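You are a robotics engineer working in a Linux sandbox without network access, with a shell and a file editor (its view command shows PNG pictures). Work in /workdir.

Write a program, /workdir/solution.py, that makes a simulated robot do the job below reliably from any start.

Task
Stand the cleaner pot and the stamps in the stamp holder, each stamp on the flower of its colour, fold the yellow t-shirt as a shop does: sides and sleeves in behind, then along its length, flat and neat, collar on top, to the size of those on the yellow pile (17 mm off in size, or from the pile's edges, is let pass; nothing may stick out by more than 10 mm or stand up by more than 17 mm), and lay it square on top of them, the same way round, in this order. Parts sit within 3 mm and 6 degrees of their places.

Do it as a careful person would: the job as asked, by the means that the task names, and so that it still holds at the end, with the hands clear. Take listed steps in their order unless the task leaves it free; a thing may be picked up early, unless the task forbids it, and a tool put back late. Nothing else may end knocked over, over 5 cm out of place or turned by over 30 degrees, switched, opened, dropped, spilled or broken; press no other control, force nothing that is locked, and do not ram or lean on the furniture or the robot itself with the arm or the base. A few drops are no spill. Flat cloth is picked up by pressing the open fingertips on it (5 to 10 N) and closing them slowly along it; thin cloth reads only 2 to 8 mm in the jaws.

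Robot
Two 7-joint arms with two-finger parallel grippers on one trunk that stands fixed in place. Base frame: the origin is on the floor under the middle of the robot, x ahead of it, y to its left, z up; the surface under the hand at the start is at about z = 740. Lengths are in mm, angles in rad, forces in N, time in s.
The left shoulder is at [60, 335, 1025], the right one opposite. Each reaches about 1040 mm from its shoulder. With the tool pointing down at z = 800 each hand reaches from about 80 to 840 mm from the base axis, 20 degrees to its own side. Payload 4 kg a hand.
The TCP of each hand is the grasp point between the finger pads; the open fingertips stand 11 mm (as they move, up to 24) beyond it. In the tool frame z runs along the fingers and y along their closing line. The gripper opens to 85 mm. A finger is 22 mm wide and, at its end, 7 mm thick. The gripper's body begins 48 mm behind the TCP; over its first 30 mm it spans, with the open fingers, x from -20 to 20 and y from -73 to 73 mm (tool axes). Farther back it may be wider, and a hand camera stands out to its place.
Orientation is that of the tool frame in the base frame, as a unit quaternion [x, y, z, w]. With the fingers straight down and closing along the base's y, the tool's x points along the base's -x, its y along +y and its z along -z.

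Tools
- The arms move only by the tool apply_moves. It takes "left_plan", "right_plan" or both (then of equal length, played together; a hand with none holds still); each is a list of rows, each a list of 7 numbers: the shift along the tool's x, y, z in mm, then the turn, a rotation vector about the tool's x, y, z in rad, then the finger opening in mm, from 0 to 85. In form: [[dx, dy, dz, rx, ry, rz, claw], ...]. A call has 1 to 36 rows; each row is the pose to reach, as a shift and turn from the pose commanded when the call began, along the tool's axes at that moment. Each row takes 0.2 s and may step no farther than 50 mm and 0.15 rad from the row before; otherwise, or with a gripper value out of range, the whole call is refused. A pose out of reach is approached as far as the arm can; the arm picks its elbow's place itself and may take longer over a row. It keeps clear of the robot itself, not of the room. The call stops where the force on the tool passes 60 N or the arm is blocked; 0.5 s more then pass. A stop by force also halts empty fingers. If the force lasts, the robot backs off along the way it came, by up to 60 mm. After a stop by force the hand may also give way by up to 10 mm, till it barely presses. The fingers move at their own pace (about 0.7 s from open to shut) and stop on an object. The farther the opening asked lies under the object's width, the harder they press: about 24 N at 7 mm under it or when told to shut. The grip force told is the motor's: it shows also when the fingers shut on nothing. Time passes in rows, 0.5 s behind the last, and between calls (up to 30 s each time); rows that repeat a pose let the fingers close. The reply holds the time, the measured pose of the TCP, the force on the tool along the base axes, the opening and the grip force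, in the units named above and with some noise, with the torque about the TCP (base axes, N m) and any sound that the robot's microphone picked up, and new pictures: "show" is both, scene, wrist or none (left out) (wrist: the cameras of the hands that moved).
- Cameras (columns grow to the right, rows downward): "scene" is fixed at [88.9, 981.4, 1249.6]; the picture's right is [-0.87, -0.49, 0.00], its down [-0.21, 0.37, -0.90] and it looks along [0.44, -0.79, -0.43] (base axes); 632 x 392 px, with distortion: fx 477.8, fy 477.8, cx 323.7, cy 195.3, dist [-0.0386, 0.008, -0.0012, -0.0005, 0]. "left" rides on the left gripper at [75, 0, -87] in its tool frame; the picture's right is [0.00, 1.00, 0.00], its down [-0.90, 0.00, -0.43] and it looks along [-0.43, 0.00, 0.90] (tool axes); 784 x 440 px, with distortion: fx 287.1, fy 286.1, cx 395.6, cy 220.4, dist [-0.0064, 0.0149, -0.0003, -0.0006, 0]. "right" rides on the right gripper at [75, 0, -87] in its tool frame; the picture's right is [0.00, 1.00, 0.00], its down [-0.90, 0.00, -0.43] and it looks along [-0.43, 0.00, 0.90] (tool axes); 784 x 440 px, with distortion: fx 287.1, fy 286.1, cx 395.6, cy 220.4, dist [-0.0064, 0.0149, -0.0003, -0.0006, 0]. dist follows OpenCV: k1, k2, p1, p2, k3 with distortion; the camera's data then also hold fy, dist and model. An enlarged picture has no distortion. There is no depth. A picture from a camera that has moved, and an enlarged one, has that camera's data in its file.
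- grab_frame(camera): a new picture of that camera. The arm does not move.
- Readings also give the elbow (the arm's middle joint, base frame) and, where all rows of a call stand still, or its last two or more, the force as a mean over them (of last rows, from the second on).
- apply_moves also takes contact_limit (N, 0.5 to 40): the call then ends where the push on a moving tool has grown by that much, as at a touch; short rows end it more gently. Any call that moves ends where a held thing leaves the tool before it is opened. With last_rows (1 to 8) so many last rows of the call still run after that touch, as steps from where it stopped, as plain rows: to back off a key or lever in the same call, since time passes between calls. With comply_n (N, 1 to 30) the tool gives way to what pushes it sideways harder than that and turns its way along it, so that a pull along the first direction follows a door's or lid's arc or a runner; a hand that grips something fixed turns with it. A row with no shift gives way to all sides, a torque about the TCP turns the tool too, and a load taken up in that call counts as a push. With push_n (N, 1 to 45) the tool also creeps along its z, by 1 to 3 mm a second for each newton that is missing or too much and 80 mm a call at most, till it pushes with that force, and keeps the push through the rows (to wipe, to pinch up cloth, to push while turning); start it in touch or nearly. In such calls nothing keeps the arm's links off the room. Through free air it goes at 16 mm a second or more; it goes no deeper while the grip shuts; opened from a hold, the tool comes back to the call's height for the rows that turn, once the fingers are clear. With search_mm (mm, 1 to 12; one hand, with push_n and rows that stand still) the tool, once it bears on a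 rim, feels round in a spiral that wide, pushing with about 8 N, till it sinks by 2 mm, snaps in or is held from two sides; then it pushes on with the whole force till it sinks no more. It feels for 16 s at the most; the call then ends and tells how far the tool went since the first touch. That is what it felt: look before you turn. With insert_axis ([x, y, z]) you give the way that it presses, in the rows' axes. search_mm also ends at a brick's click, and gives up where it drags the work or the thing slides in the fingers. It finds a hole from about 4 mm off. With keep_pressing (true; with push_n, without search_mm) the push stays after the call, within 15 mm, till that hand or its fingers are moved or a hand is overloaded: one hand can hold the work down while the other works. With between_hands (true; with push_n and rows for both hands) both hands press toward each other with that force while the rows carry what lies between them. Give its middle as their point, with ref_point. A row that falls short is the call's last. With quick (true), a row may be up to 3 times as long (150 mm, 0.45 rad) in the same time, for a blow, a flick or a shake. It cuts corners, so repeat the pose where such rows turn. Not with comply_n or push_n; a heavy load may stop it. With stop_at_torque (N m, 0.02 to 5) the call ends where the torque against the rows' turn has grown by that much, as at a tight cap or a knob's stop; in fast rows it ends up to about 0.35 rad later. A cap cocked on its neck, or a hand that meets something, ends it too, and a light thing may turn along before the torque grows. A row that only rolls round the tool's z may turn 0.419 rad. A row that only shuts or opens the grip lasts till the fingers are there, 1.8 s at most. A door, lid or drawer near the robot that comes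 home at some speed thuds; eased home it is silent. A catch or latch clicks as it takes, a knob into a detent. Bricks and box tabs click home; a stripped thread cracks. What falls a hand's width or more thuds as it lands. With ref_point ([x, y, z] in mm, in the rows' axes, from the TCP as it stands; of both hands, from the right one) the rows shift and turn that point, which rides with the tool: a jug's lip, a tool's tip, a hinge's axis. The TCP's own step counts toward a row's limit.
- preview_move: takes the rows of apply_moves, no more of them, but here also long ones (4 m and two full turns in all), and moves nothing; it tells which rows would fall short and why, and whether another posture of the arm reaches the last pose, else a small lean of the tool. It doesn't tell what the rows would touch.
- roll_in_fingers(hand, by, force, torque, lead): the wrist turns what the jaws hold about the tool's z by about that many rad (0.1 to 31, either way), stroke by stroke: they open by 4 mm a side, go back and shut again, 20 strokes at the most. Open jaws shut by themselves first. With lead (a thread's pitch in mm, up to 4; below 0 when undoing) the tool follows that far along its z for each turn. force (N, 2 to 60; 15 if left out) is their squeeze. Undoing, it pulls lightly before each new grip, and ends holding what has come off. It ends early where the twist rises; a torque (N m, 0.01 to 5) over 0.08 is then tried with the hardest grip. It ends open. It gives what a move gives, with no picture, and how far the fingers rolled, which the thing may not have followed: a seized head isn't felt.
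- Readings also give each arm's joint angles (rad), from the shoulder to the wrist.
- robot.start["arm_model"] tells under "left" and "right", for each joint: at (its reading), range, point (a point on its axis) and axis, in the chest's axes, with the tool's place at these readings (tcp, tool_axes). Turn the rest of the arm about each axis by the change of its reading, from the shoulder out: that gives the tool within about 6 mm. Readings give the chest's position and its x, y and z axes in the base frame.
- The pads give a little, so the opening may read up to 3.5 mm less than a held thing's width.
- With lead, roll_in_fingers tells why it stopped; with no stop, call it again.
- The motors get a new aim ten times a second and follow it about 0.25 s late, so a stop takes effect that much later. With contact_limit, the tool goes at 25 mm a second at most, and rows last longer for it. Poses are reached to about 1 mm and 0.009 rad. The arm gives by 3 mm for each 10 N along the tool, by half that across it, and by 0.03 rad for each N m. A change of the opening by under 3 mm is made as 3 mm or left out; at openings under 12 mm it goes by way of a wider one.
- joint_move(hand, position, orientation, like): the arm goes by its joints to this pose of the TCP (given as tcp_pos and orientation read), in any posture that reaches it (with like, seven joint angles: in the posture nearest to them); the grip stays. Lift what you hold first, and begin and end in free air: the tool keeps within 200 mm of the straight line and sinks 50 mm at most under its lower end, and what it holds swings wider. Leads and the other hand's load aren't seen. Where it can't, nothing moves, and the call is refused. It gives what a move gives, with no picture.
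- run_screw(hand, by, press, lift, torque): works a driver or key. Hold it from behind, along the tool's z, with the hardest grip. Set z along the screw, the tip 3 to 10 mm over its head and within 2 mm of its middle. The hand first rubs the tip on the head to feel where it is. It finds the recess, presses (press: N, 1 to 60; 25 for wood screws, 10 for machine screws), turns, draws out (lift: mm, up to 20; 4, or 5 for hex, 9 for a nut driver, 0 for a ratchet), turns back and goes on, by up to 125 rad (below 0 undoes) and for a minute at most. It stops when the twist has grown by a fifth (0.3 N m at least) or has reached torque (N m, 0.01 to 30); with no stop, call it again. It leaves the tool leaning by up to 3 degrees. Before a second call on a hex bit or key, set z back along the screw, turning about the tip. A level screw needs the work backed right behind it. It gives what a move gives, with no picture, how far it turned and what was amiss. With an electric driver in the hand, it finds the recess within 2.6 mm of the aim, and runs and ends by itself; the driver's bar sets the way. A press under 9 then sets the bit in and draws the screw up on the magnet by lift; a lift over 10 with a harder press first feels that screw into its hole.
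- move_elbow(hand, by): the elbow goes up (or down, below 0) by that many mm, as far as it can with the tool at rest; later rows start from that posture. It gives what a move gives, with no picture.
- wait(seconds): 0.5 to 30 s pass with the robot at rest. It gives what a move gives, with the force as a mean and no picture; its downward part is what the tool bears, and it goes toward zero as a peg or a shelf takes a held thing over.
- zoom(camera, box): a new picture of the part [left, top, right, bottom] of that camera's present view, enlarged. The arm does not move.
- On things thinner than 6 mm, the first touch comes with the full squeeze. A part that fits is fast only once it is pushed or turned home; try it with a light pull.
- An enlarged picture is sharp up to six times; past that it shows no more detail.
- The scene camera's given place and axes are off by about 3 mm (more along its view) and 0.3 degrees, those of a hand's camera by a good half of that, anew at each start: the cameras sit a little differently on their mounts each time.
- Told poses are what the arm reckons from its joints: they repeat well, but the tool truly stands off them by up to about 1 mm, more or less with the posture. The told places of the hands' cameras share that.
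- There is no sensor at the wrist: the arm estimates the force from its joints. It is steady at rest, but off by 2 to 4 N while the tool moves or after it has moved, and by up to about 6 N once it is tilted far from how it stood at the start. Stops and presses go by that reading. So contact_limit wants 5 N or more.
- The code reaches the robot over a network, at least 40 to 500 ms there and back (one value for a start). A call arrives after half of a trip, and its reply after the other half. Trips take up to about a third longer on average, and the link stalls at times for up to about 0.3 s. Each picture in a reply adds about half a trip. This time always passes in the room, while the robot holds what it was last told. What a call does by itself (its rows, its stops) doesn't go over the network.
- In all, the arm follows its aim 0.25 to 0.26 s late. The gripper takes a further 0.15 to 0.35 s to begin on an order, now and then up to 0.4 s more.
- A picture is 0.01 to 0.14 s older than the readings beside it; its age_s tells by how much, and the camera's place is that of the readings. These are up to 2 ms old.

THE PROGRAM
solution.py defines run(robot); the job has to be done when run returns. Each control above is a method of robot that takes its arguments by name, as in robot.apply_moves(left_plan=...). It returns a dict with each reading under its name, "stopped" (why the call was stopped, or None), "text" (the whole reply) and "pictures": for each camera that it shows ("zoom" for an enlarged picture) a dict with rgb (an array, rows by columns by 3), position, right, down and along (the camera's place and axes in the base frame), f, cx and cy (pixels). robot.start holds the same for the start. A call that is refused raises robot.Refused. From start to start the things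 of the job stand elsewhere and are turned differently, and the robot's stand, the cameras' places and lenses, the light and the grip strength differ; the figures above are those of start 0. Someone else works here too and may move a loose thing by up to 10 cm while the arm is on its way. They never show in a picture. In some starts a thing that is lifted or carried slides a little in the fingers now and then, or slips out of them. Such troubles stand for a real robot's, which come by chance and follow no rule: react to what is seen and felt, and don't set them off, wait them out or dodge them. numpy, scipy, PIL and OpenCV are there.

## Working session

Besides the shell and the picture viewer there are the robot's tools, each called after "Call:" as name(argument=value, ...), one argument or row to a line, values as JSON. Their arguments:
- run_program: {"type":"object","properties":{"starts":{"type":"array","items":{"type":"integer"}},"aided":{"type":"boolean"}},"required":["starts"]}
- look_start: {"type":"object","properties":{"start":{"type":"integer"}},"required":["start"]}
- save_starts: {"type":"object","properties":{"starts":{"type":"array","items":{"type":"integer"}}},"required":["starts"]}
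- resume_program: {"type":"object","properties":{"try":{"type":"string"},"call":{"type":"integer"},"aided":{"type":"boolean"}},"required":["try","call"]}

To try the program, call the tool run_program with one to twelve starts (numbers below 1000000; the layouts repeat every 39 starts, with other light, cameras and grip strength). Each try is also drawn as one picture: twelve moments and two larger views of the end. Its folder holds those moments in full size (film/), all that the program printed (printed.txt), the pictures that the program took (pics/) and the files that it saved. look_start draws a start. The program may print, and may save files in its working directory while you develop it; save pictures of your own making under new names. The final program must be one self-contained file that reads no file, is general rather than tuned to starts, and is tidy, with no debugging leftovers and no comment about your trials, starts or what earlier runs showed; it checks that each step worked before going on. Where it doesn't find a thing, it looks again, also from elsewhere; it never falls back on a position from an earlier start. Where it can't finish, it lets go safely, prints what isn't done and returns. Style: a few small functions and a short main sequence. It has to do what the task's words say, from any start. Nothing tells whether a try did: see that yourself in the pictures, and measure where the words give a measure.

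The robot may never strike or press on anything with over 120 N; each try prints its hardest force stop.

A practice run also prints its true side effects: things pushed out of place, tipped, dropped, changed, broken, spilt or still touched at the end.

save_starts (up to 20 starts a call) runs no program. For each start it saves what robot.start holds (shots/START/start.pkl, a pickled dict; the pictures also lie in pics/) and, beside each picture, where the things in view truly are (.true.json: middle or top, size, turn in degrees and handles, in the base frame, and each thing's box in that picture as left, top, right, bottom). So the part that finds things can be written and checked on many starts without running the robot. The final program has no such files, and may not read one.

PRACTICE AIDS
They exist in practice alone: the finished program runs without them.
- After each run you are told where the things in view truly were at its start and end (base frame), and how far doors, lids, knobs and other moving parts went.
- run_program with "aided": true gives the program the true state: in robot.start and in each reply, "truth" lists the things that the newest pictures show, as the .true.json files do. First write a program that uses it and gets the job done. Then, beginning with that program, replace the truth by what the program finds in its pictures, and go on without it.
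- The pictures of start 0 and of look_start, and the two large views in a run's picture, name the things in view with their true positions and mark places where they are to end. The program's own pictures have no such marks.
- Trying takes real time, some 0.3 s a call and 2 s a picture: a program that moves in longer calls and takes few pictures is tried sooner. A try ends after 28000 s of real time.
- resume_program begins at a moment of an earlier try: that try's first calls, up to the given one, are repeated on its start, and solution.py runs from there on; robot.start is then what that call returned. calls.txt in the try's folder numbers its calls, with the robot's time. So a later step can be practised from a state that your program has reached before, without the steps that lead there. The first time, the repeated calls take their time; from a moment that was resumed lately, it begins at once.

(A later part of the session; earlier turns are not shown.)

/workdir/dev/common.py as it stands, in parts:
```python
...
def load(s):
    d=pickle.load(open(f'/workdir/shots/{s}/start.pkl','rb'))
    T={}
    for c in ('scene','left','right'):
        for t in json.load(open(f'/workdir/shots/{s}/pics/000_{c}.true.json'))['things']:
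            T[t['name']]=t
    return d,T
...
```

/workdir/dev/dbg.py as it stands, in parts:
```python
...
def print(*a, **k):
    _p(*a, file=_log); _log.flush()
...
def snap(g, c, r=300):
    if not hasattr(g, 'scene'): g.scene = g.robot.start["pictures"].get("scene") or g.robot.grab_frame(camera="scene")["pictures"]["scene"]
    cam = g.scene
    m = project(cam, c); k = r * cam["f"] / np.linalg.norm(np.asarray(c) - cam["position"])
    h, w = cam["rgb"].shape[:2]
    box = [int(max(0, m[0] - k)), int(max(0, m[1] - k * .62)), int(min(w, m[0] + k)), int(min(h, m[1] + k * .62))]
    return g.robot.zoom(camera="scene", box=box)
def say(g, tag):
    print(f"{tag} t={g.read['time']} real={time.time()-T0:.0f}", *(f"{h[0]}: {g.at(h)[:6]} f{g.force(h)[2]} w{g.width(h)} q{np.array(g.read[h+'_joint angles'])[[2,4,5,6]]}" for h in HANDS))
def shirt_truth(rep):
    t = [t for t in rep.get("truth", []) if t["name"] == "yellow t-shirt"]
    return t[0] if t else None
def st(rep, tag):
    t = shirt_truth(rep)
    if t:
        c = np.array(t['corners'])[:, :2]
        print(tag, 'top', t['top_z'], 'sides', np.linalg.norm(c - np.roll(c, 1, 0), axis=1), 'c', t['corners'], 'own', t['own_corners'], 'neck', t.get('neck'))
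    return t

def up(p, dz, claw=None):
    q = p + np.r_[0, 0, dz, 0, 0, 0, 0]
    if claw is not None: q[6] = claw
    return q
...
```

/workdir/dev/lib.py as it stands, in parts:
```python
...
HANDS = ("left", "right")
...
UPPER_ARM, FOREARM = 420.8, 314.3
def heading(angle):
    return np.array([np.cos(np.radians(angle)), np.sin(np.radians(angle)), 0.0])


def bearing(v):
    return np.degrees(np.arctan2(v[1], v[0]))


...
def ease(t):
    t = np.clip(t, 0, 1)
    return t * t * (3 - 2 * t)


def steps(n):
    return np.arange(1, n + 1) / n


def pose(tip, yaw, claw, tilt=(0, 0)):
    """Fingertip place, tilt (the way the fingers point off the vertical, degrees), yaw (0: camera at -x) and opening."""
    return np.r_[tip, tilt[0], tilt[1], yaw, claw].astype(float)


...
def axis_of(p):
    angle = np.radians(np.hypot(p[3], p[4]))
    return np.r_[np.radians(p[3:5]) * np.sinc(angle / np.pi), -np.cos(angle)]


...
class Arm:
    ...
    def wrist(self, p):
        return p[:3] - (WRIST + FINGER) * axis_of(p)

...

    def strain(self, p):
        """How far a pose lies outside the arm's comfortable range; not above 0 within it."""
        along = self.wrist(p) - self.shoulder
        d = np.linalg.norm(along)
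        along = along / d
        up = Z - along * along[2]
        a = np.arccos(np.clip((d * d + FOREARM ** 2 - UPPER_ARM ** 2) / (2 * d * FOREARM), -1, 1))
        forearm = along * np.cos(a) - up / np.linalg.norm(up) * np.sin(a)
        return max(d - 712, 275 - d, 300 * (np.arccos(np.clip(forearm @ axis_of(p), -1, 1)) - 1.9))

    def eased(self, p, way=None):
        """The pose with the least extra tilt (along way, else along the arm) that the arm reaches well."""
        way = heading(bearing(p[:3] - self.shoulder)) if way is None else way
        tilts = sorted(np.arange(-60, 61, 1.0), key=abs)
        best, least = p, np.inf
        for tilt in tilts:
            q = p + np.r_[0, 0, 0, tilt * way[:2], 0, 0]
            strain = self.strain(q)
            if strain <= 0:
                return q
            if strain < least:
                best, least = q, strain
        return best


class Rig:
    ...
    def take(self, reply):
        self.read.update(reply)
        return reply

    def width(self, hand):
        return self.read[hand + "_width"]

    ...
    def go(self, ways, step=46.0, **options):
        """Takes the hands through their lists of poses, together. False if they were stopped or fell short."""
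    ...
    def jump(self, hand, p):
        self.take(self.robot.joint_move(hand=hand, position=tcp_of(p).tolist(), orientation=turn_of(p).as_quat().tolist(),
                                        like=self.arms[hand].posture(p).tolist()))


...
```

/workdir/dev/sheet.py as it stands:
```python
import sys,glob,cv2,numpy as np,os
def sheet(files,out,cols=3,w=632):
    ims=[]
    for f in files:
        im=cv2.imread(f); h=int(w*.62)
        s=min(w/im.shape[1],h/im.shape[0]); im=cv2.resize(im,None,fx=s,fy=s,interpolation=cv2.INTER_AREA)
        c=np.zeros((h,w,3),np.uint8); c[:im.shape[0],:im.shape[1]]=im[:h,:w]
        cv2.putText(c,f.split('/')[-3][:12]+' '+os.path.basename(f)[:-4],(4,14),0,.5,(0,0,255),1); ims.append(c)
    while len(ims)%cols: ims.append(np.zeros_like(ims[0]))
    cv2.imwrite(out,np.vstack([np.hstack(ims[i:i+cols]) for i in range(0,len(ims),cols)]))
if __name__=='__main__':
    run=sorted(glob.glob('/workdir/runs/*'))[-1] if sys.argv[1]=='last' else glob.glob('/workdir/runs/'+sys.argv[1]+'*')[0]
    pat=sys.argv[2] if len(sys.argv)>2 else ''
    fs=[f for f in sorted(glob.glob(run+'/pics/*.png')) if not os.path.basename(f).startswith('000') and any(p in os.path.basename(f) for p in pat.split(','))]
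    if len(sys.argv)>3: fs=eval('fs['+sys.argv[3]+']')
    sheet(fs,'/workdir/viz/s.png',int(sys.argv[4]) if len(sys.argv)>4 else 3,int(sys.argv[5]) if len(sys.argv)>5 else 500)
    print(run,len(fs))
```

View /workdir/viz/s.png

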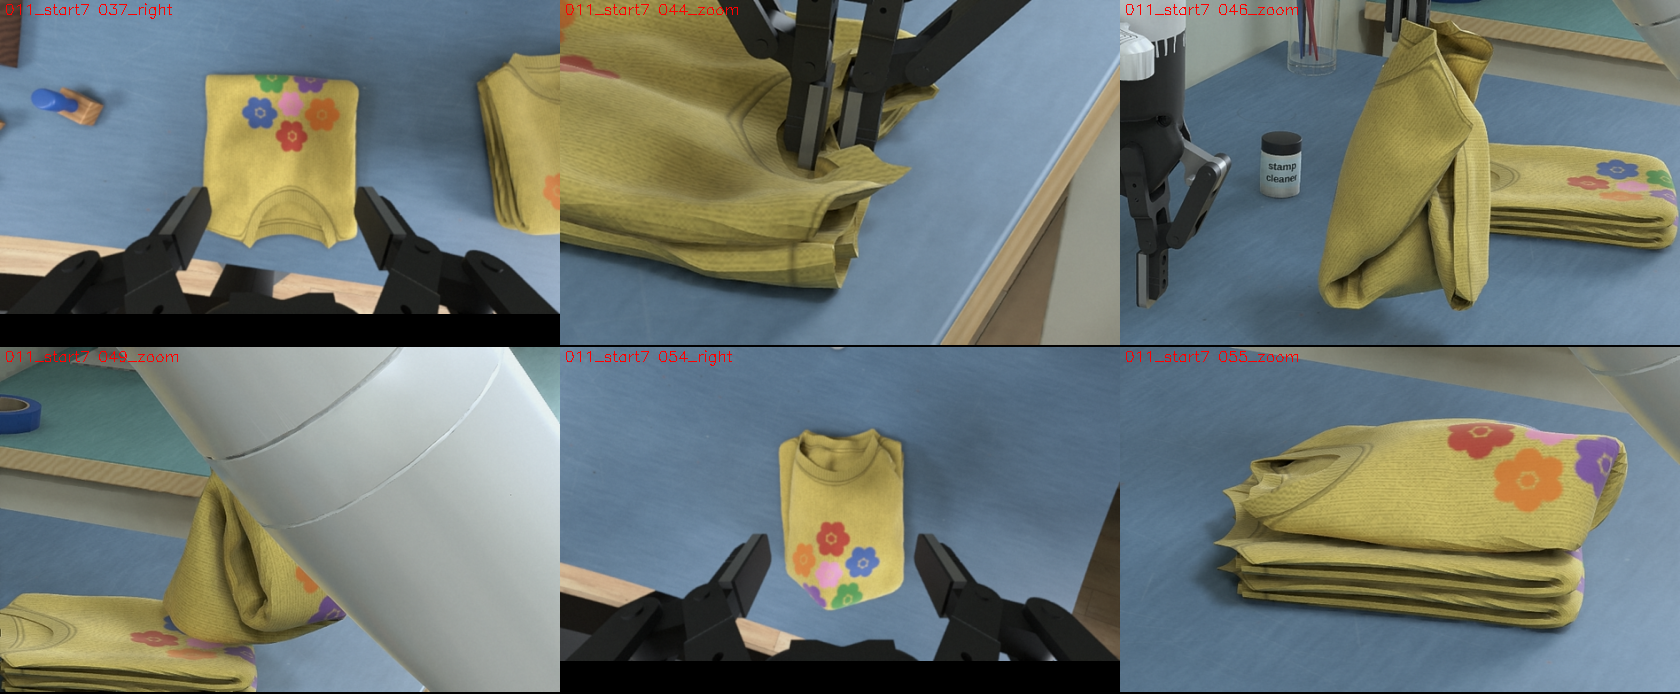

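```bash
cd /workdir
python3 - <<'EOF'
s=open('/workdir/dev/lib.py').read()
old=s[s.index("    def strain(self, p):"):s.index("    def eased(self")]
new='''    def strain(self, p):
        """How far a pose lies outside the arm's comfortable range; not above 0 within it."""
        along, axis = self.wrist(p) - self.shoulder, axis_of(p)
        d, out = np.linalg.norm(along), heading(bearing(along))
        slope = np.arccos(np.clip((d * d + FOREARM ** 2 - UPPER_ARM ** 2) / (2 * d * FOREARM), -1, 1)) - np.arcsin(along[2] / d)
        bend = np.arccos(np.clip((out * np.cos(slope) - Z * np.sin(slope)) @ axis, -1, 1))
        pitch = np.arctan2(-axis[2], axis @ out) - slope
        return max(d - 715, 275 - d, 300 * (bend - 1.9), 300 * (0.2 - pitch))

'''
open('/workdir/dev/lib.py','w').write(s.replace(old,new))
EOF
cat > dev/e7.py <<'EOF'

KEY = {(481,552):0,(477,474):7,(455,396):8,(478,406):31,(476,409):32,(483,480):10,(487,394):29,(556,505):22,(472,436):9,(500,545):38,(469,417):13,(512,467):15}
VAR = {7:('u',400),8:('u',355),10:('u',330),29:('u',305),0:('v',400),31:('v',355),32:('v',330),13:('v',300),15:('v',270)}

def pinch(g, tgt, force=7, over=8, hold=5):
    if not g.go({h: [up(p, 50), up(p, over + 12), up(p, over)] for h, p in tgt.items()}): return False
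    w = next(iter(tgt.values()))[6]
    cl = [w] * hold + [w * .72, max(12, w * .42), 0, 0]
    g.take(g.robot.apply_moves(**{h + '_plan': [[0, 0, 0, 0, 0, 0, float(c)] for c in cl] for h in tgt}, push_n=force))
    g.claw.update({h: 0 for h in tgt}); say(g, 'pinch')
    return min(g.width(h) for h in tgt) > 1

def letgo(g, hands, w=18):
    at = {h: g.at(h) for h in hands}
    g.go({h: [np.r_[p[:3] - k * axis_of(p), p[3:6], w] for k in (0, 6, 25, 70)] for h, p in at.items()})

def run(robot):
    g = Rig(robot); L, R = g.arms['left'], g.arms['right']
    k = min(KEY, key=lambda k: np.linalg.norm(np.array(k) - robot.start['left_tcp_pos'][:2])); var = VAR[KEY[k]]
    print('var', KEY[k], var)
    way, ZH = var
    tr = shirt_truth(robot.start); xs, ys = tr['centre'][:2]
    c = np.array(tr['own_corners']); o = (c[0] + c[1]) / 2; o[2] = 740
    a0 = bearing(c[0] - c[1]) - 90; U, V = heading(a0), heading(a0 + 90)
    S = lambda a, b, z=0: o + a * U + b * V + z * Z
    local = lambda c: np.stack([(np.array(c) - o) @ U, (np.array(c) - o) @ V, np.array(c)[:, 2] - 740], 1)
    def path(ws, **k):
        return g.go({h: [w[h] for w in ws] for h in ws[0]}, **k)
    def shot(tag, c, r=300):
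        t = shirt_truth(snap(g, c, r))
        if t: print(tag, 'hem', local(t['own_corners'])[:2].ravel(), 'top', t['top_z']); return local(t['own_corners'])
    g.jump('right', R.eased(pose([xs - 100, ys - 370, 980], 180, 85, (25, 0))))
    pile = max((t for t in robot.grab_frame(camera='right')['truth'] if 'folded' in t['name']), key=lambda t: t['centre'][2]); print(pile)
    pc = np.r_[pile['centre'][:2], 776]; pa = pile['yaw'] + 90
    far, near = L.eased(pose(S(398, 92), a0 + 180, 28), U), R.eased(pose(S(22, 92), a0 + 180, 28), U)
    g.jump('left', L.eased(up(far, 120)))
    if not pinch(g, dict(left=far, right=near)): return
    sh = -25
    def both(w, z, t):
        return dict(left=L.eased(pose(S(398, w + sh * ease(t / 35), z), a0 + 180, 0, -t * V + far[3:6] * [1, 1, 0])), right=R.eased(pose(S(22, w + sh * ease(t / 35), z), a0 + 180, 0, -max(0, t - 35 * ease((z - 60) / 150)) * V)))
    ws = [both(92 + 10 * t, 4 + 350 * ease(t * .9 + .1), 35 * ease(t * 1.3)) for t in steps(12)]
    ws += [both(102, 354, 35)] * 2 + [both(102, 340, 35)] + [both(102 - 80 * t, 336 - 40 * t, 35) for t in steps(4)] + [both(22 - 114 * t, 296 - 116 * t, 35) for t in steps(5)]
    ws += [both(-88, 166, 35)] + [both(-88 + 180 * t, 166 - 154 * t, 35) for t in steps(8)]
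    ok = path(ws); say(g, 'laid1')
    if not ok: return
    letgo(g, HANDS, 16)
    g.go(dict(left=L.eased(pose(S(330, 300, 160), a0 + 180, 28)), right=R.eased(pose(S(200, -40, 230), a0 + 180, 85, 25 * U))))
    tr = st(robot.grab_frame(camera='right'), 'strip'); snap(g, S(220, -20), 260)
    loc = local(tr['corners']); print(loc[:, :2].ravel())
    top = loc[loc[:, 0] > 200]; wc = top[:, 1].mean(); half = abs(top[0, 1] - top[1, 1]) / 2; us = top[:, 0].mean()
    def two(c, a, claw=0, t=0, spread=12, pinching=False, half=76):
        out = {}
        for h, s in (('left', 1), ('right', -1)):
            arm, p = g.arms[h], c + s * half * heading(a + 90)
            yaw = a + 180 + s * 90 if way == 'u' else a + 180 - s * 20
            lean = heading(yaw + 180)
            if pinching: out[h] = arm.eased(pose(p, yaw, claw, 12 * lean), lean)
            else: out[h] = arm.eased(pose(p, yaw, claw, t * heading(a) - s * spread * heading(a + 90)))
        return out
    hf = half - (20 if way == 'u' else 16); ug = us - (14 if way == 'u' else 18)
    tgt = two(S(ug, wc), a0, 30, pinching=True, half=hf)
    path([{h: g.arms[h].eased(up(p, 120)) for h, p in tgt.items()}])
    if not pinch(g, tgt, over=12, hold=7): return
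    T = lambda u, z, t=0: two(S(u, wc, z), a0, 0, t, half=hf)
    ok = path([T(ug + 20 * t, 4 + (ZH - 4) * ease(.1 + .9 * t)) for t in steps(12)])
    hem = shot('lifted', S(320, wc, 170), 330); say(g, 'lifted')
    H = hem[:2, 0].mean() if hem is not None else 330
    ua = ug + 20
    if ZH >= 390:
        ub = ua - 170; zb = 320
        ok = ok and path([T(ua - 170 * t, ZH - (ZH - zb) * t) for t in steps(6)])
    else:
        ub = H - np.sqrt(392 ** 2 - ZH ** 2) - 15; zb = ZH
        ok = ok and path([T(ua + (ub - ua) * t, ZH) for t in steps(int((ua - ub) / 30))])
    hem = shot('flipped', S(240, wc, 150), 330); say(g, 'flipped')
    H = hem[:2, 0].mean() if hem is not None else ub + 180
    ok = ok and path([T(ub + (H - 250 - ub) * t, zb + (180 - zb) * t) for t in steps(6)])
    hem = shot('down', S(220, wc, 80), 280); say(g, 'down')
    H = hem[:2, 0].mean() if hem is not None else H
    ue = H - (435 - 428 + us - ug) - 12
    ok = ok and path([T(H - 250 + (ue - H + 250) * np.sin(t * np.pi / 2), 22 + 158 * np.cos(t * np.pi / 2) ** 1.3) for t in steps(12)]); say(g, 'laid2')
    if not ok: return
    letgo(g, HANDS)
    g.go(dict(left=L.eased(pose(S(300, 280, 160), a0 + 200, 28)), right=R.eased(pose(S(H - 120, wc, 170), a0 + 180, 85, 25 * U))))
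    tr = st(robot.grab_frame(camera='right'), 'packet'); snap(g, S(H - 100, wc), 180)
    loc = local(tr['corners']); print(loc[:, :2].ravel())
    top = loc[np.argsort(loc[:, 0])[2:]]; wc = top[:, 1].mean(); half = min(abs(top[0, 1] - top[1, 1]) / 2, 95); us = top[:, 0].mean(); uf = np.sort(loc[:, 0])[:2].mean()
    hf = half - (20 if way == 'u' else 16); ug = us - (14 if way == 'u' else 18); d = ug - uf
    tgt = two(S(ug, wc), a0, 34, pinching=True, half=hf)
    path([{h: g.arms[h].eased(up(p, 120)) for h, p in tgt.items()}])
    if not pinch(g, tgt, 8, over=16, hold=8): return
    corner = pc + 62 * heading(pa) + hf * heading(pa + 90)
    delta = max(0, np.linalg.norm((corner - L.shoulder)[:2]) - 850) * heading(pa - 43); print('delta', delta, 'd', d)
    P = lambda a, z: pc - delta + a * heading(pa) + z * Z
    ws = [T(uf + 15 + (d - 15) * np.cos(t * np.pi / 2), 10 + 245 * np.sin(t * np.pi / 2)) for t in steps(9)]
    a, b = S(uf + 15, wc, 255), P(-100, 219)
    ws += [two(a + (b - a) * ease(t), a0 + (pa - a0) * ease(t), half=hf) for t in steps(14)]
    ok = path(ws + ws[-1:] * 2); snap(g, P(-100, 110), 240); say(g, 'hang')
    ok = ok and path([two(P(-100 + (d - 23) * np.sin(t * np.pi / 2) ** 1.3, 16 + (d - 10) * max(0, np.cos(t * np.pi / 2)) ** 1.3), pa, half=hf) for t in steps(12)]); say(g, 'laid3')
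    if delta.any():
        letgo(g, ['left']); p = g.at('right')
        g.go(dict(right=[R.eased(p + np.r_[delta * t, 0, 0, 0, 0]) for t in steps(5)]))
    letgo(g, ['right'] if delta.any() else HANDS)
    g.go(dict(left=L.eased(pose(S(200, 100, 250), a0 + 180, 28)), right=R.eased(pose(pc - 22 * heading(pa) + 190 * Z, pa + 180, 85, 25 * heading(pa)))))
    r = robot.grab_frame(camera='right'); t = st(r, 'end'); snap(g, pc, 180)
    if t: print('onpile', np.stack([(np.array(t['corners']) - pc) @ heading(pa), (np.array(t['corners']) - pc) @ heading(pa + 90)], 1).ravel())
EOF
cat dev/lib.py dev/dbg.py dev/e7.py > solution.py
cat > dev/mock.py <<'EOF'
"""Kinematic dry run of solution.py (no cloth physics): catches exceptions and strained poses."""
import sys,os,pickle,json,numpy as np
sys.path.insert(0,'/workdir'); sys.path.insert(0,'/workdir/dev'); os.chdir('/tmp')
from scipy.spatial.transform import Rotation
import solution as sol
from common import load
class Mock:
    class Refused(Exception): pass
    def __init__(s,n):
        s.start,T=load(n); lay=json.load(open('/workdir/dev/layouts.json'))[str(n)]
        s.truth=list(T.values())+[dict(name='folded yellow t-shirt',centre=[lay[2],lay[3],771],yaw=-90)]
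        s.start['truth']=s.truth; s.r=dict(s.start,stopped=None,text=''); s.arms={h:sol.Arm(s.start,h) for h in sol.HANDS}
    def set(s,h,p,R):
        s.r[h+'_tcp_pos']=list(p); s.r[h+'_orientation']=list(R.as_quat()); s.r[h+'_joint angles']=[0]*7
    def apply_moves(s,**k):
        for h in sol.HANDS:
            if h+'_plan' in k:
                rows=np.array(k[h+'_plan']); assert len(rows)<=36
                d=np.diff(np.vstack([np.zeros(7),rows]),axis=0); assert np.linalg.norm(d[:,:3],axis=1).max()<=50.01,d
                R=Rotation.from_quat(s.r[h+'_orientation']); p=np.array(s.r[h+'_tcp_pos'])
                for r in rows:
                    z=(R*Rotation.from_rotvec(r[3:6])).apply([0,0,1.]); w=p+R.apply(r[:3])-309*z
                    D=np.linalg.norm(w-s.arms[h].shoulder)
                    if D>728 or D<255: print('wrist',h,round(D),np.round(p+R.apply(r[:3])))
                s.set(h,p+R.apply(rows[-1,:3]),R*Rotation.from_rotvec(rows[-1,3:6])); s.r[h+'_width']=max(4,rows[-1,6])
        s.r['time']+=.5+.2*len(rows); return dict(s.r)
    def joint_move(s,hand,position,orientation,like): s.set(hand,position,Rotation.from_quat(orientation)); return dict(s.r)
    def grab_frame(s,**k): return dict(s.r)
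    zoom=grab_frame
for n in map(int,sys.argv[1:]): sol.run(Mock(n)); print(n,'ok')
EOF
sed -i "s/top = loc\[loc\[:, 0\] > 200\]/top = loc[np.argsort(loc[:, 0])[2:]]/" dev/e7.py; cat dev/lib.py dev/dbg.py dev/e7.py > solution.py; time python3 dev/mock.py 7 15 2>&1 | tail -20
```

```text
wrist right 252 [ 266. -216.  879.]
wrist right 247 [ 255. -198.  885.]
wrist right 245 [ 244. -180.  891.]
wrist right 246 [ 234. -162.  897.]
wrist right 251 [ 223. -145.  903.]
7 ok
15 ok
real	0m1.075s
user	0m0.915s
sys	0m0.097s
```

Call:
run_program(
  starts=[7,8,10,29,0,31,32,13,15],
  aided=true,
)

```text
start 7: the program ran to its end; ended at 56 s after 13 calls; force stops 0; side effects: shirt is still touched; picture: runs/012_start7/film.png
truly, at the start (base frame, mm): red fabric stamp middle [336.0, 517.0, 764.0], turned -72.0 degrees; blue fabric stamp middle [438.0, 221.0, 764.0], turned -109.0 degrees; green fabric stamp middle [393.0, 336.0, 764.0], turned 149.0 degrees; purple fabric stamp middle [343.0, 450.0, 764.0], turned -69.0 degrees; pink fabric stamp middle [311.0, 360.0, 764.0], turned -115.0 degrees; orange fabric stamp middle [436.0, 451.0, 764.0], turned -160.0 degrees; cleaner pot middle [744.0, -298.0, 769.0], turned -146.0 degrees; yellow t-shirt middle [526.0, 1.0, 742.0], its own corners (two of the hem, then the upper outer ends) [[271.0, 129.0, 742.0], [323.0, -200.0, 742.0], [679.0, -230.0, 743.0], [600.0, 268.0, 743.0]], the middle of its top edge [726.0, 33.0, 742.0], 100% lying open; stamp holder middle [571.0, 400.0, 751.0], turned -90.0 degrees; leaflet middle [878.0, 448.0, 873.0], turned -91.0 degrees
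truly, at the end (base frame, mm): red fabric stamp middle [336.0, 517.0, 764.0], turned -72.0 degrees; blue fabric stamp middle [438.0, 221.0, 764.0], turned -109.0 degrees; green fabric stamp middle [393.0, 336.0, 764.0], turned 149.0 degrees; purple fabric stamp middle [343.0, 450.0, 764.0], turned -69.0 degrees; pink fabric stamp middle [311.0, 360.0, 764.0], turned -115.0 degrees; orange fabric stamp middle [436.0, 451.0, 764.0], turned -160.0 degrees; cleaner pot middle [744.0, -298.0, 769.0], turned -146.0 degrees; yellow t-shirt middle [542.0, -9.0, 746.0], its own corners (two of the hem, then the upper outer ends) [[312.0, -20.0, 742.0], [321.0, -76.0, 742.0], [633.0, 71.0, 741.0], [667.0, -48.0, 745.0]], the middle of its top edge [737.0, 23.0, 742.0], 52% lying open; stamp holder middle [571.0, 400.0, 751.0], turned -90.0 degrees; leaflet middle [878.0, 448.0, 873.0], turned -91.0 degrees; folded yellow t-shirt middle [490.0, -391.0, 771.0], turned -71.0 degrees; folded yellow t-shirt middle [492.0, -396.0, 750.0], turned -74.0 degrees

start 8: the program ran to its end; ended at 59 s after 13 calls; force stops 0; side effects: shirt is still touched; picture: runs/012_start8/film.png
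truly, at the start (base frame, mm): red fabric stamp middle [444.0, 577.0, 764.0], turned -95.0 degrees; blue fabric stamp middle [391.0, 245.0, 764.0], turned -133.0 degrees; green fabric stamp middle [346.0, 413.0, 764.0], turned -51.0 degrees; purple fabric stamp middle [433.0, 495.0, 764.0], turned -89.0 degrees; pink fabric stamp middle [393.0, 314.0, 764.0], turned -69.0 degrees; orange fabric stamp middle [326.0, 301.0, 764.0], turned -8.0 degrees; cleaner pot middle [791.0, -247.0, 769.0], turned -76.0 degrees; yellow t-shirt middle [526.0, 1.0, 742.0], its own corners (two of the hem, then the upper outer ends) [[271.0, 129.0, 742.0], [323.0, -200.0, 742.0], [679.0, -230.0, 743.0], [600.0, 268.0, 743.0]], the middle of its top edge [726.0, 33.0, 742.0], 100% lying open; stamp holder middle [571.0, 400.0, 751.0], turned -90.0 degrees; folded yellow t-shirt middle [415.0, -313.0, 771.0], turned -89.0 degrees; folded yellow t-shirt middle [414.0, -321.0, 750.0], turned -92.0 degrees; leaflet middle [839.0, 390.0, 873.0], turned -89.0 degrees
truly, at the end (base frame, mm): red fabric stamp middle [444.0, 577.0, 764.0], turned -95.0 degrees; blue fabric stamp middle [391.0, 245.0, 764.0], turned -133.0 degrees; green fabric stamp middle [346.0, 413.0, 764.0], turned -51.0 degrees; purple fabric stamp middle [433.0, 495.0, 764.0], turned -89.0 degrees; pink fabric stamp middle [393.0, 314.0, 764.0], turned -69.0 degrees; orange fabric stamp middle [326.0, 301.0, 764.0], turned -8.0 degrees; cleaner pot middle [791.0, -247.0, 769.0], turned -76.0 degrees; yellow t-shirt middle [543.0, -8.0, 746.0], its own corners (two of the hem, then the upper outer ends) [[310.0, -23.0, 742.0], [322.0, -75.0, 742.0], [641.0, 72.0, 741.0], [664.0, -45.0, 745.0]], the middle of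 its top edge [739.0, 20.0, 745.0], 52% lying open; leaflet middle [839.0, 390.0, 873.0], turned -89.0 degrees; stamp holder middle [571.0, 400.0, 751.0], turned -90.0 degrees; folded yellow t-shirt middle [415.0, -313.0, 771.0], turned -89.0 degrees; folded yellow t-shirt middle [414.0, -321.0, 750.0], turned -92.0 degrees

start 10: the program ran to its end; ended at 42 s after 12 calls; force stops 0; side effects: none; picture: runs/012_start10/film.png
truly, at the start (base frame, mm): red fabric stamp middle [376.0, 505.0, 764.0], turned -51.0 degrees; blue fabric stamp middle [411.0, 181.0, 764.0], turned 60.0 degrees; green fabric stamp middle [346.0, 387.0, 764.0], turned -67.0 degrees; purple fabric stamp middle [523.0, 484.0, 764.0], turned -75.0 degrees; pink fabric stamp middle [323.0, 141.0, 764.0], turned -59.0 degrees; orange fabric stamp middle [403.0, 274.0, 764.0], turned -74.0 degrees; cleaner pot middle [567.0, -309.0, 769.0], turned 175.0 degrees; yellow t-shirt middle [526.0, -49.0, 742.0], its own corners (two of the hem, then the upper outer ends) [[271.0, 79.0, 742.0], [323.0, -250.0, 742.0], [679.0, -280.0, 743.0], [600.0, 218.0, 743.0]], the middle of its top edge [726.0, -17.0, 742.0], 100% lying open; stamp holder middle [571.0, 350.0, 751.0], turned -90.0 degrees
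truly, at the end (base frame, mm): red fabric stamp middle [376.0, 505.0, 764.0], turned -51.0 degrees; blue fabric stamp middle [411.0, 181.0, 764.0], turned 60.0 degrees; green fabric stamp middle [346.0, 387.0, 764.0], turned -67.0 degrees; purple fabric stamp middle [523.0, 484.0, 764.0], turned -75.0 degrees; pink fabric stamp middle [323.0, 141.0, 764.0], turned -59.0 degrees; orange fabric stamp middle [403.0, 274.0, 764.0], turned -74.0 degrees; cleaner pot middle [567.0, -309.0, 769.0], turned 175.0 degrees; yellow t-shirt middle [529.0, -60.0, 747.0], its own corners (two of the hem, then the upper outer ends) [[296.0, -78.0, 742.0], [306.0, -113.0, 742.0], [623.0, 34.0, 741.0], [653.0, -104.0, 747.0]], the middle of its top edge [727.0, -33.0, 743.0], 51% lying open; leaflet middle [848.0, 291.0, 873.0], turned -87.0 degrees; stamp holder middle [571.0, 350.0, 751.0], turned -90.0 degrees

start 29: the program ran to its end; ended at 48 s after 12 calls; force stops 0; side effects: none; picture: runs/012_start29/film.png
truly, at the start (base frame, mm): red fabric stamp middle [313.0, 452.0, 764.0], turned -94.0 degrees; blue fabric stamp middle [477.0, 180.0, 764.0], turned -172.0 degrees; green fabric stamp middle [309.0, 359.0, 764.0], turned -51.0 degrees; purple fabric stamp middle [373.0, 429.0, 764.0], turned -85.0 degrees; pink fabric stamp middle [398.0, 276.0, 764.0], turned 71.0 degrees; orange fabric stamp middle [302.0, 279.0, 764.0], turned -124.0 degrees; cleaner pot middle [711.0, -369.0, 769.0], turned -15.0 degrees; yellow t-shirt middle [526.0, -49.0, 742.0], its own corners (two of the hem, then the upper outer ends) [[271.0, 79.0, 742.0], [323.0, -250.0, 742.0], [679.0, -280.0, 743.0], [600.0, 218.0, 743.0]], the middle of its top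 edge [726.0, -17.0, 742.0], 100% lying open; stamp holder middle [571.0, 350.0, 751.0], turned -90.0 degrees; leaflet middle [853.0, 321.0, 873.0], turned -90.0 degrees
truly, at the end (base frame, mm): red fabric stamp middle [313.0, 452.0, 764.0], turned -94.0 degrees; blue fabric stamp middle [477.0, 180.0, 764.0], turned -172.0 degrees; green fabric stamp middle [309.0, 359.0, 764.0], turned -51.0 degrees; purple fabric stamp middle [373.0, 429.0, 764.0], turned -85.0 degrees; pink fabric stamp middle [398.0, 276.0, 764.0], turned 71.0 degrees; orange fabric stamp middle [302.0, 279.0, 764.0], turned -124.0 degrees; cleaner pot middle [711.0, -369.0, 769.0], turned -15.0 degrees; yellow t-shirt middle [531.0, -60.0, 747.0], its own corners (two of the hem, then the upper outer ends) [[299.0, -80.0, 742.0], [310.0, -118.0, 742.0], [629.0, 20.0, 741.0], [649.0, -95.0, 747.0]], the middle of its top edge [728.0, -32.0, 742.0], 52% lying open; leaflet middle [853.0, 321.0, 873.0], turned -90.0 degrees; stamp holder middle [571.0, 350.0, 751.0], turned -90.0 degrees

start 0: the program ran to its end; ended at 96 s after 34 calls; force stops 0; side effects: none; picture: runs/012_start0/film.png
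truly, at the start (base frame, mm): red fabric stamp middle [400.0, 541.0, 764.0], turned -64.0 degrees; blue fabric stamp middle [437.0, 249.0, 764.0], turned -86.0 degrees; green fabric stamp middle [364.0, 431.0, 764.0], turned -52.0 degrees; purple fabric stamp middle [446.0, 479.0, 764.0], turned -11.0 degrees; pink fabric stamp middle [440.0, 320.0, 764.0], turned -90.0 degrees; orange fabric stamp middle [479.0, 381.0, 764.0], turned -86.0 degrees; cleaner pot middle [707.0, -271.0, 769.0], turned 169.0 degrees; yellow t-shirt middle [576.0, 1.0, 742.0], its own corners (two of the hem, then the upper outer ends) [[321.0, 129.0, 742.0], [373.0, -200.0, 742.0], [729.0, -230.0, 743.0], [650.0, 268.0, 743.0]], the middle of its top edge [776.0, 33.0, 742.0], 100% lying open; stamp holder middle [621.0, 400.0, 751.0], turned -90.0 degrees
truly, at the end (base frame, mm): red fabric stamp middle [400.0, 541.0, 764.0], turned -64.0 degrees; blue fabric stamp middle [437.0, 249.0, 764.0], turned -86.0 degrees; green fabric stamp middle [364.0, 431.0, 764.0], turned -52.0 degrees; purple fabric stamp middle [446.0, 479.0, 764.0], turned -11.0 degrees; pink fabric stamp middle [440.0, 320.0, 764.0], turned -90.0 degrees; orange fabric stamp middle [479.0, 381.0, 764.0], turned -86.0 degrees; cleaner pot middle [707.0, -271.0, 769.0], turned 169.0 degrees; yellow t-shirt middle [431.0, -401.0, 786.0], its own corners (two of the hem, then the upper outer ends) [[545.0, -350.0, 783.0], [575.0, -479.0, 785.0], [358.0, -480.0, 741.0], [403.0, -350.0, 772.0]], the middle of its top edge [498.0, -390.0, 789.0], 34% lying open; folded yellow t-shirt middle [490.0, -423.0, 771.0], turned -72.0 degrees; folded yellow t-shirt middle [492.0, -428.0, 750.0], turned -74.0 degrees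; stamp holder middle [621.0, 400.0, 751.0], turned -90.0 degrees

start 31: the program ran to its end; ended at 75 s after 27 calls; force stops 0; side effects: shirt on the floor; picture: runs/012_start31/film.png
truly, at the start (base frame, mm): red fabric stamp middle [515.0, 540.0, 764.0], turned -99.0 degrees; blue fabric stamp middle [511.0, 215.0, 764.0], turned -176.0 degrees; green fabric stamp middle [380.0, 421.0, 764.0], turned -57.0 degrees; purple fabric stamp middle [460.0, 473.0, 764.0], turned -98.0 degrees; pink fabric stamp middle [423.0, 241.0, 764.0], turned -39.0 degrees; orange fabric stamp middle [470.0, 375.0, 764.0], turned -89.0 degrees; cleaner pot middle [741.0, -306.0, 769.0], turned 173.0 degrees; yellow t-shirt middle [576.0, 1.0, 742.0], its own corners (two of the hem, then the upper outer ends) [[321.0, 129.0, 742.0], [373.0, -200.0, 742.0], [729.0, -230.0, 743.0], [650.0, 268.0, 743.0]], the middle of its top edge [776.0, 33.0, 742.0], 100% lying open; stamp holder middle [621.0, 400.0, 751.0], turned -90.0 degrees; folded yellow t-shirt middle [501.0, -329.0, 771.0], turned -75.0 degrees
truly, at the end (base frame, mm): red fabric stamp middle [515.0, 540.0, 764.0], turned -99.0 degrees; blue fabric stamp middle [511.0, 215.0, 764.0], turned -176.0 degrees; green fabric stamp middle [380.0, 421.0, 764.0], turned -57.0 degrees; purple fabric stamp middle [460.0, 473.0, 764.0], turned -98.0 degrees; pink fabric stamp middle [423.0, 241.0, 764.0], turned -39.0 degrees; orange fabric stamp middle [470.0, 375.0, 764.0], turned -89.0 degrees; cleaner pot middle [741.0, -306.0, 769.0], turned 173.0 degrees; yellow t-shirt middle [286.0, -124.0, 16.0], its own corners (two of the hem, then the upper outer ends) [[286.0, -7.0, 25.0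], [221.0, -188.0, 21.0], [172.0, -321.0, 2.0], [332.0, 59.0, 1.0]], the middle of its top edge [178.0, -71.0, 49.0], 47% lying open; folded yellow t-shirt middle [501.0, -329.0, 771.0], turned -75.0 degrees; folded yellow t-shirt middle [504.0, -331.0, 750.0], turned -78.0 degrees

start 32: the program ran to its end; ended at 65 s after 20 calls; force stops 0; side effects: shirt is still touched; picture: runs/012_start32/film.png
truly, at the start (base frame, mm): red fabric stamp middle [413.0, 539.0, 764.0], turned -47.0 degrees; blue fabric stamp middle [415.0, 200.0, 764.0], turned -135.0 degrees; green fabric stamp middle [477.0, 320.0, 764.0], turned -46.0 degrees; purple fabric stamp middle [565.0, 554.0, 764.0], turned -4.0 degrees; pink fabric stamp middle [408.0, 313.0, 764.0], turned -49.0 degrees; orange fabric stamp middle [363.0, 383.0, 764.0], turned -133.0 degrees; cleaner pot middle [804.0, -182.0, 769.0], turned 26.0 degrees; yellow t-shirt middle [576.0, 1.0, 742.0], its own corners (two of the hem, then the upper outer ends) [[321.0, 129.0, 742.0], [373.0, -200.0, 742.0], [729.0, -230.0, 743.0], [650.0, 268.0, 743.0]], the middle of its top edge [776.0, 33.0, 742.0], 100% lying open; stamp holder middle [621.0, 400.0, 751.0], turned -90.0 degrees; leaflet middle [861.0, 448.0, 873.0], turned -84.0 degrees; folded yellow t-shirt middle [471.0, -427.0, 771.0], turned -90.0 degrees; folded yellow t-shirt middle [470.0, -437.0, 750.0], turned -93.0 degrees
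truly, at the end (base frame, mm): red fabric stamp middle [413.0, 539.0, 764.0], turned -47.0 degrees; blue fabric stamp middle [415.0, 200.0, 764.0], turned -135.0 degrees; green fabric stamp middle [477.0, 320.0, 764.0], turned -46.0 degrees; purple fabric stamp middle [565.0, 554.0, 764.0], turned -4.0 degrees; pink fabric stamp middle [408.0, 313.0, 764.0], turned -49.0 degrees; orange fabric stamp middle [363.0, 383.0, 764.0], turned -133.0 degrees; cleaner pot middle [804.0, -182.0, 769.0], turned 26.0 degrees; yellow t-shirt middle [87.0, -88.0, 802.0], its own corners (two of the hem, then the upper outer ends) [[190.0, 23.0, 631.0], [207.0, -175.0, 627.0], [114.0, -119.0, 818.0], [65.0, 4.0, 797.0]], the middle of its top edge [42.0, -96.0, 912.0], 29% lying open

start 13: the program ran to its end; ended at 62 s after 20 calls; force stops 0; side effects: shirt is still touched; picture: runs/012_start13/film.png
truly, at the start (base frame, mm): red fabric stamp middle [514.0, 565.0, 764.0], turned 35.0 degrees; blue fabric stamp middle [439.0, 225.0, 764.0], turned -91.0 degrees; green fabric stamp middle [397.0, 399.0, 764.0], turned 159.0 degrees; purple fabric stamp middle [423.0, 475.0, 764.0], turned -53.0 degrees; pink fabric stamp middle [421.0, 320.0, 764.0], turned -67.0 degrees; orange fabric stamp middle [504.0, 429.0, 764.0], turned -95.0 degrees; cleaner pot middle [876.0, -381.0, 769.0], turned 89.0 degrees; yellow t-shirt middle [626.0, 1.0, 742.0], its own corners (two of the hem, then the upper outer ends) [[371.0, 129.0, 742.0], [423.0, -200.0, 742.0], [779.0, -231.0, 743.0], [700.0, 268.0, 743.0]], the middle of its top edge [826.0, 33.0, 742.0], 100% lying open; stamp holder middle [671.0, 400.0, 751.0], turned -90.0 degrees
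truly, at the end (base frame, mm): red fabric stamp middle [514.0, 565.0, 764.0], turned 35.0 degrees; blue fabric stamp middle [439.0, 225.0, 764.0], turned -91.0 degrees; green fabric stamp middle [397.0, 399.0, 764.0], turned 159.0 degrees; purple fabric stamp middle [423.0, 475.0, 764.0], turned -53.0 degrees; pink fabric stamp middle [421.0, 320.0, 764.0], turned -67.0 degrees; orange fabric stamp middle [504.0, 429.0, 764.0], turned -95.0 degrees; cleaner pot middle [876.0, -381.0, 769.0], turned 89.0 degrees; yellow t-shirt middle [81.0, -92.0, 800.0], its own corners (two of the hem, then the upper outer ends) [[196.0, -1.0, 636.0], [188.0, -172.0, 635.0], [73.0, -196.0, 755.0], [25.0, 2.0, 783.0]], the middle of its top edge [29.0, -110.0, 912.0], 30% lying open

start 15: the program ran to its end; ended at 70 s after 20 calls; force stops 0; side effects: shirt is still touched; picture: runs/012_start15/film.png
truly, at the start (base frame, mm): red fabric stamp middle [444.0, 487.0, 764.0], turned -73.0 degrees; blue fabric stamp middle [589.0, 193.0, 764.0], turned -150.0 degrees; green fabric stamp middle [424.0, 372.0, 764.0], turned -23.0 degrees; purple fabric stamp middle [493.0, 422.0, 764.0], turned -113.0 degrees; pink fabric stamp middle [394.0, 288.0, 764.0], turned -69.0 degrees; orange fabric stamp middle [498.0, 335.0, 764.0], turned -117.0 degrees; cleaner pot middle [727.0, -384.0, 769.0], turned 20.0 degrees; yellow t-shirt middle [626.0, -49.0, 742.0], its own corners (two of the hem, then the upper outer ends) [[371.0, 79.0, 742.0], [423.0, -250.0, 742.0], [779.0, -281.0, 743.0], [700.0, 218.0, 743.0]], the middle of its top edge [826.0, -17.0, 742.0], 100% lying open; stamp holder middle [671.0, 350.0, 751.0], turned -90.0 degrees;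 leaflet middle [916.0, 374.0, 873.0], turned -100.0 degrees
truly, at the end (base frame, mm): red fabric stamp middle [444.0, 487.0, 764.0], turned -73.0 degrees; blue fabric stamp middle [589.0, 193.0, 764.0], turned -150.0 degrees; green fabric stamp middle [424.0, 372.0, 764.0], turned -23.0 degrees; purple fabric stamp middle [493.0, 422.0, 764.0], turned -113.0 degrees; pink fabric stamp middle [394.0, 288.0, 764.0], turned -69.0 degrees; orange fabric stamp middle [498.0, 335.0, 764.0], turned -117.0 degrees; cleaner pot middle [727.0, -384.0, 769.0], turned 20.0 degrees; yellow t-shirt middle [94.0, -147.0, 798.0], its own corners (two of the hem, then the upper outer ends) [[195.0, -32.0, 630.0], [193.0, -201.0, 615.0], [121.0, -220.0, 793.0], [84.0, -60.0, 802.0]], the middle of its top edge [63.0, -147.0, 906.0], 26% lying open
```

```bash
cd /workdir; for s in 7 8 10 29 0 31 32 13 15; do grep -E '^(var|pinch|strip|packet|end|onpile|  !!|.* hem )' runs/012_start$s/log.txt | sed -E 's/ (l|r): \[[^]]*\]//g; s/ q\[[^]]*\]//g; s/ c \[\[.*//; s/out of reach, approached as far as the arm can//' | cut -c1-150; done
```

```text
var 7 ('u', 400)
pinch t=26.6 real=114 f7.1 w4.4 f6.2 w4.1
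strip top 762.0 sides [448.  144.6 417.9 185.1]
pinch t=55.4 real=349 f6.4 w0.0 f7.1 w0.0
var 8 ('u', 355)
pinch t=28.2 real=141 f7.4 w3.6 f6.3 w2.9
strip top 768.0 sides [442.9 146.4 420.4 184.8]
pinch t=58.6 real=427 f7.2 w0.0 f6.6 w1.9
var 10 ('u', 330)
pinch t=24.8 real=144 f6.5 w4.8 f7.0 w4.8
strip top 762.0 sides [430.5 156.9 420.4 178.1]
  !! None ['left hand : row 12 (row 12: the arm would meet the other arm; short by 13.0 mm and 0.07 rad)', 'right hand out of reach, approached as far
  !! stopped in row 1 (left hand): the arm was blocked (arm near the other arm); the commanded pose is now the measured one ['left hand : row 1 (row 1
var 29 ('u', 305)
pinch t=29.2 real=179 f6.8 w3.9 f7.0 w4.5
strip top 763.0 sides [447.7 142.4 417.9 175.4]
  !! None ['left hand : row 2 (row 2: the arm would meet the other arm; short by 24.0 mm and 0.017 rad)', 'right hand out of reach, approached as far 
var 0 ('v', 400)
pinch t=26.1 real=127 f7.0 w3.7 f7.3 w4.8
strip top 761.0 sides [425.6 166.9 421.7 177.3]
pinch t=48.6 real=385 f7.4 w5.5 f7.7 w3.9
lifted hem [367.5  63.9   2.  393.5 -92.1   2. ] top 1142.0
flipped hem [324.6  55.5   2.  296.8 -88.9   2. ] top 1072.0
down hem [280.2  62.5   2.  268.2 -90.5   2. ] top 932.0
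packet top 797.0 sides [206.2 189.1 218.8 277.4]
pinch t=79.3 real=622 f8.5 w4.4 f8.2 w4.4
end top 831.0 sides [177.8 188.1 215.6 257.4]
onpile [  91.3   90.2  -76.9  174.3 -167.8  -21.2   81.   -87.3]
var 31 ('v', 355)
pinch t=26.5 real=137 f6.9 w4.1 f6.3 w4.1
strip top 761.0 sides [425.2 168.7 422.5 172.2]
pinch t=47.8 real=419 f6.8 w4.1 f6.2 w3.1
lifted hem [321.5   3.4   2.  326.1 -18.6   2. ] top 1101.0
flipped hem [119.6  39.3   2.   79.6 -92.1   2. ] top 1110.0
down hem [ 64.4  55.1   2.   33.4 -95.9   2. ] top 936.0
packet top 65.0 sides [198.1 300.4 174.  314. ]
pinch t=75.2 real=652 f8.4 w0.0 f8.9 w0.0
var 32 ('v', 330)
pinch t=27.0 real=142 f7.2 w3.6 f7.3 w3.6
strip top 766.0 sides [441.7 145.8 420.1 185.6]
pinch t=53.6 real=435 f7.9 w4.0 f4.8 w4.3
lifted hem [278.9  -3.1   2.  281.3 -52.1   2. ] top 1080.0
flipped hem [ 71.1  39.9   2.   86.8 -85.1   3. ] top 1087.0
down hem [-250.8  103.9 -154.  -203.6  -96.9 -183. ] top 937.0
  !! None ["left hand : row 4 (row 4: the arm would meet the robot's body; short by 22.0 mm and 0.0 rad)"]
var 13 ('v', 300)
pinch t=27.1 real=135 f6.7 w4.0 f8.1 w4.0
strip top 766.0 sides [443.1 143.  416.8 174.8]
pinch t=47.8 real=419 f8.6 w3.6 f4.9 w3.6
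lifted hem [236.2   1.7   2.  237.4 -28.9   2. ] top 1044.0
flipped hem [-22.1  -5.1   2.  -19.1 -30.9   1. ] top 1058.0
down hem [-221.8   95.3 -170.  -217.6 -101.8 -171. ] top 940.0
  !! None ["left hand : row 3 (row 3: the arm would meet the robot's body; short by 41.0 mm and 0.0 rad)"]
var 15 ('v', 270)
pinch t=26.6 real=139 f7.0 w3.7 f6.6 w3.1
strip top 762.0 sides [425.6 163.2 416.  177.6]
pinch t=51.5 real=412 f6.8 w4.4 f7.7 w4.1
lifted hem [200.5   0.2   2.  205.2 -27.9   2. ] top 1013.0
flipped hem [  4.3   7.9  16.    2.2 -37.3  10. ] top 1027.0
down hem [-200.    98.9 -168.  -206.5  -83.3 -177. ] top 936.0
  !! None ["left hand : row 3 (row 3: the arm would meet the robot's body; short by 25.0 mm and 0.0 rad)", "right hand out of reach, approached as far
```

```bash
cd /workdir && python3 - <<'EOF'
import sys,glob; sys.path.insert(0,'dev')
from sheet import sheet
fs=[]
for s in (0,31,32,15): fs+=sorted(glob.glob(f'runs/012_start{s}/pics/*_zoom.png'))[0:4]
sheet(fs,'viz/s.png',4,470)
EOF
grep -E '^(lifted|flipped|down) t' runs/012_start{0,31,32,15}/log.txt | cut -c10-150
```

```text
start0/log.txt:lifted t=51.9 real=431 l: [ 763.7   90.9 1131.9   23.   -19.   168.7] f0.4 w5.3 q[-0.4  0.1  1.4 -0.1] r: [ 785.8  -38.1 1129.
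start0/log.txt:flipped t=54.1 real=453 l: [ 594.3   64.3 1061.5    2.3  -12.3  169. ] f0.9 w5.5 q[-0.5  0.1  1.5 -0.3] r: [ 615.1  -67.1 1060
start0/log.txt:down t=56.4 real=476 l: [397.2  34.8 920.6   1.7 -11.9 169. ] f1.8 w5.5 q[-0.5  0.1  0.8 -0.5] r: [419.6 -99.1 919.8  -1.5  12
start31/log.txt:lifted t=51.1 real=457 l: [ 763.5   91.3 1087.5   18.4  -17.7  168.9] f0.7 w3.7 q[-0.4  0.1  1.4 -0.1] r: [ 783.2  -38.4 1087
start31/log.txt:flipped t=53.8 real=486 l: [ 478.2   47.1 1095.8    2.2  -12.   169.5] f0.3 w4.1 q[-0.5  0.   1.4 -0.4] r: [ 499.9  -85.5 109
start31/log.txt:down t=57.0 real=517 l: [189.4   3.1 922.5   1.8 -12.4 169. ] f1.6 w4.1 q[-0.7  0.   0.7 -1. ] r: [ 211.4 -134.1  921.8   -1.
start32/log.txt:lifted t=57.6 real=480 l: [ 766.1   85.3 1065.    17.8  -16.7  169. ] f0.9 w4.0 q[-0.4  0.2  1.4 -0.2] r: [ 786.8  -15.5 1065
start32/log.txt:flipped t=60.9 real=511 l: [ 391.1   29.7 1071.     2.1  -12.2  169. ] f2.1 w4.0 q[-0.5 -0.   1.3 -0.5] r: [ 408.3  -78.3 106
start32/log.txt:down t=63.0 real=532 l: [169.3  -3.3 920.4   2.1 -12.  169. ] f2.2 w4.0 q[-0.7  0.1  0.7 -1.1] r: [ 186.  -115.7  922.3   -2.
start15/log.txt:lifted t=55.1 real=456 l: [ 809.1   37.6 1000.2   20.9  -19.3  168.9] f-1.0 w4.4 q[-0.4  0.1  1.2 -0.2] r: [ 830.2  -84.9 100
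start15/log.txt:flipped t=60.6 real=512 l: [ 294.2  -42.1 1009.     2.5  -12.4  169.1] f0.2 w4.4 q[-0.5  0.   1.  -0.8] r: [ 314.  -169.5 101
start15/log.txt:down t=63.2 real=536 l: [143.7 -65.6 921.5   1.6 -12.  169.2] f0.4 w4.4 q[-0.6  0.2  0.7 -1.4] r: [ 164.4 -195.8  919.4   -4.
```

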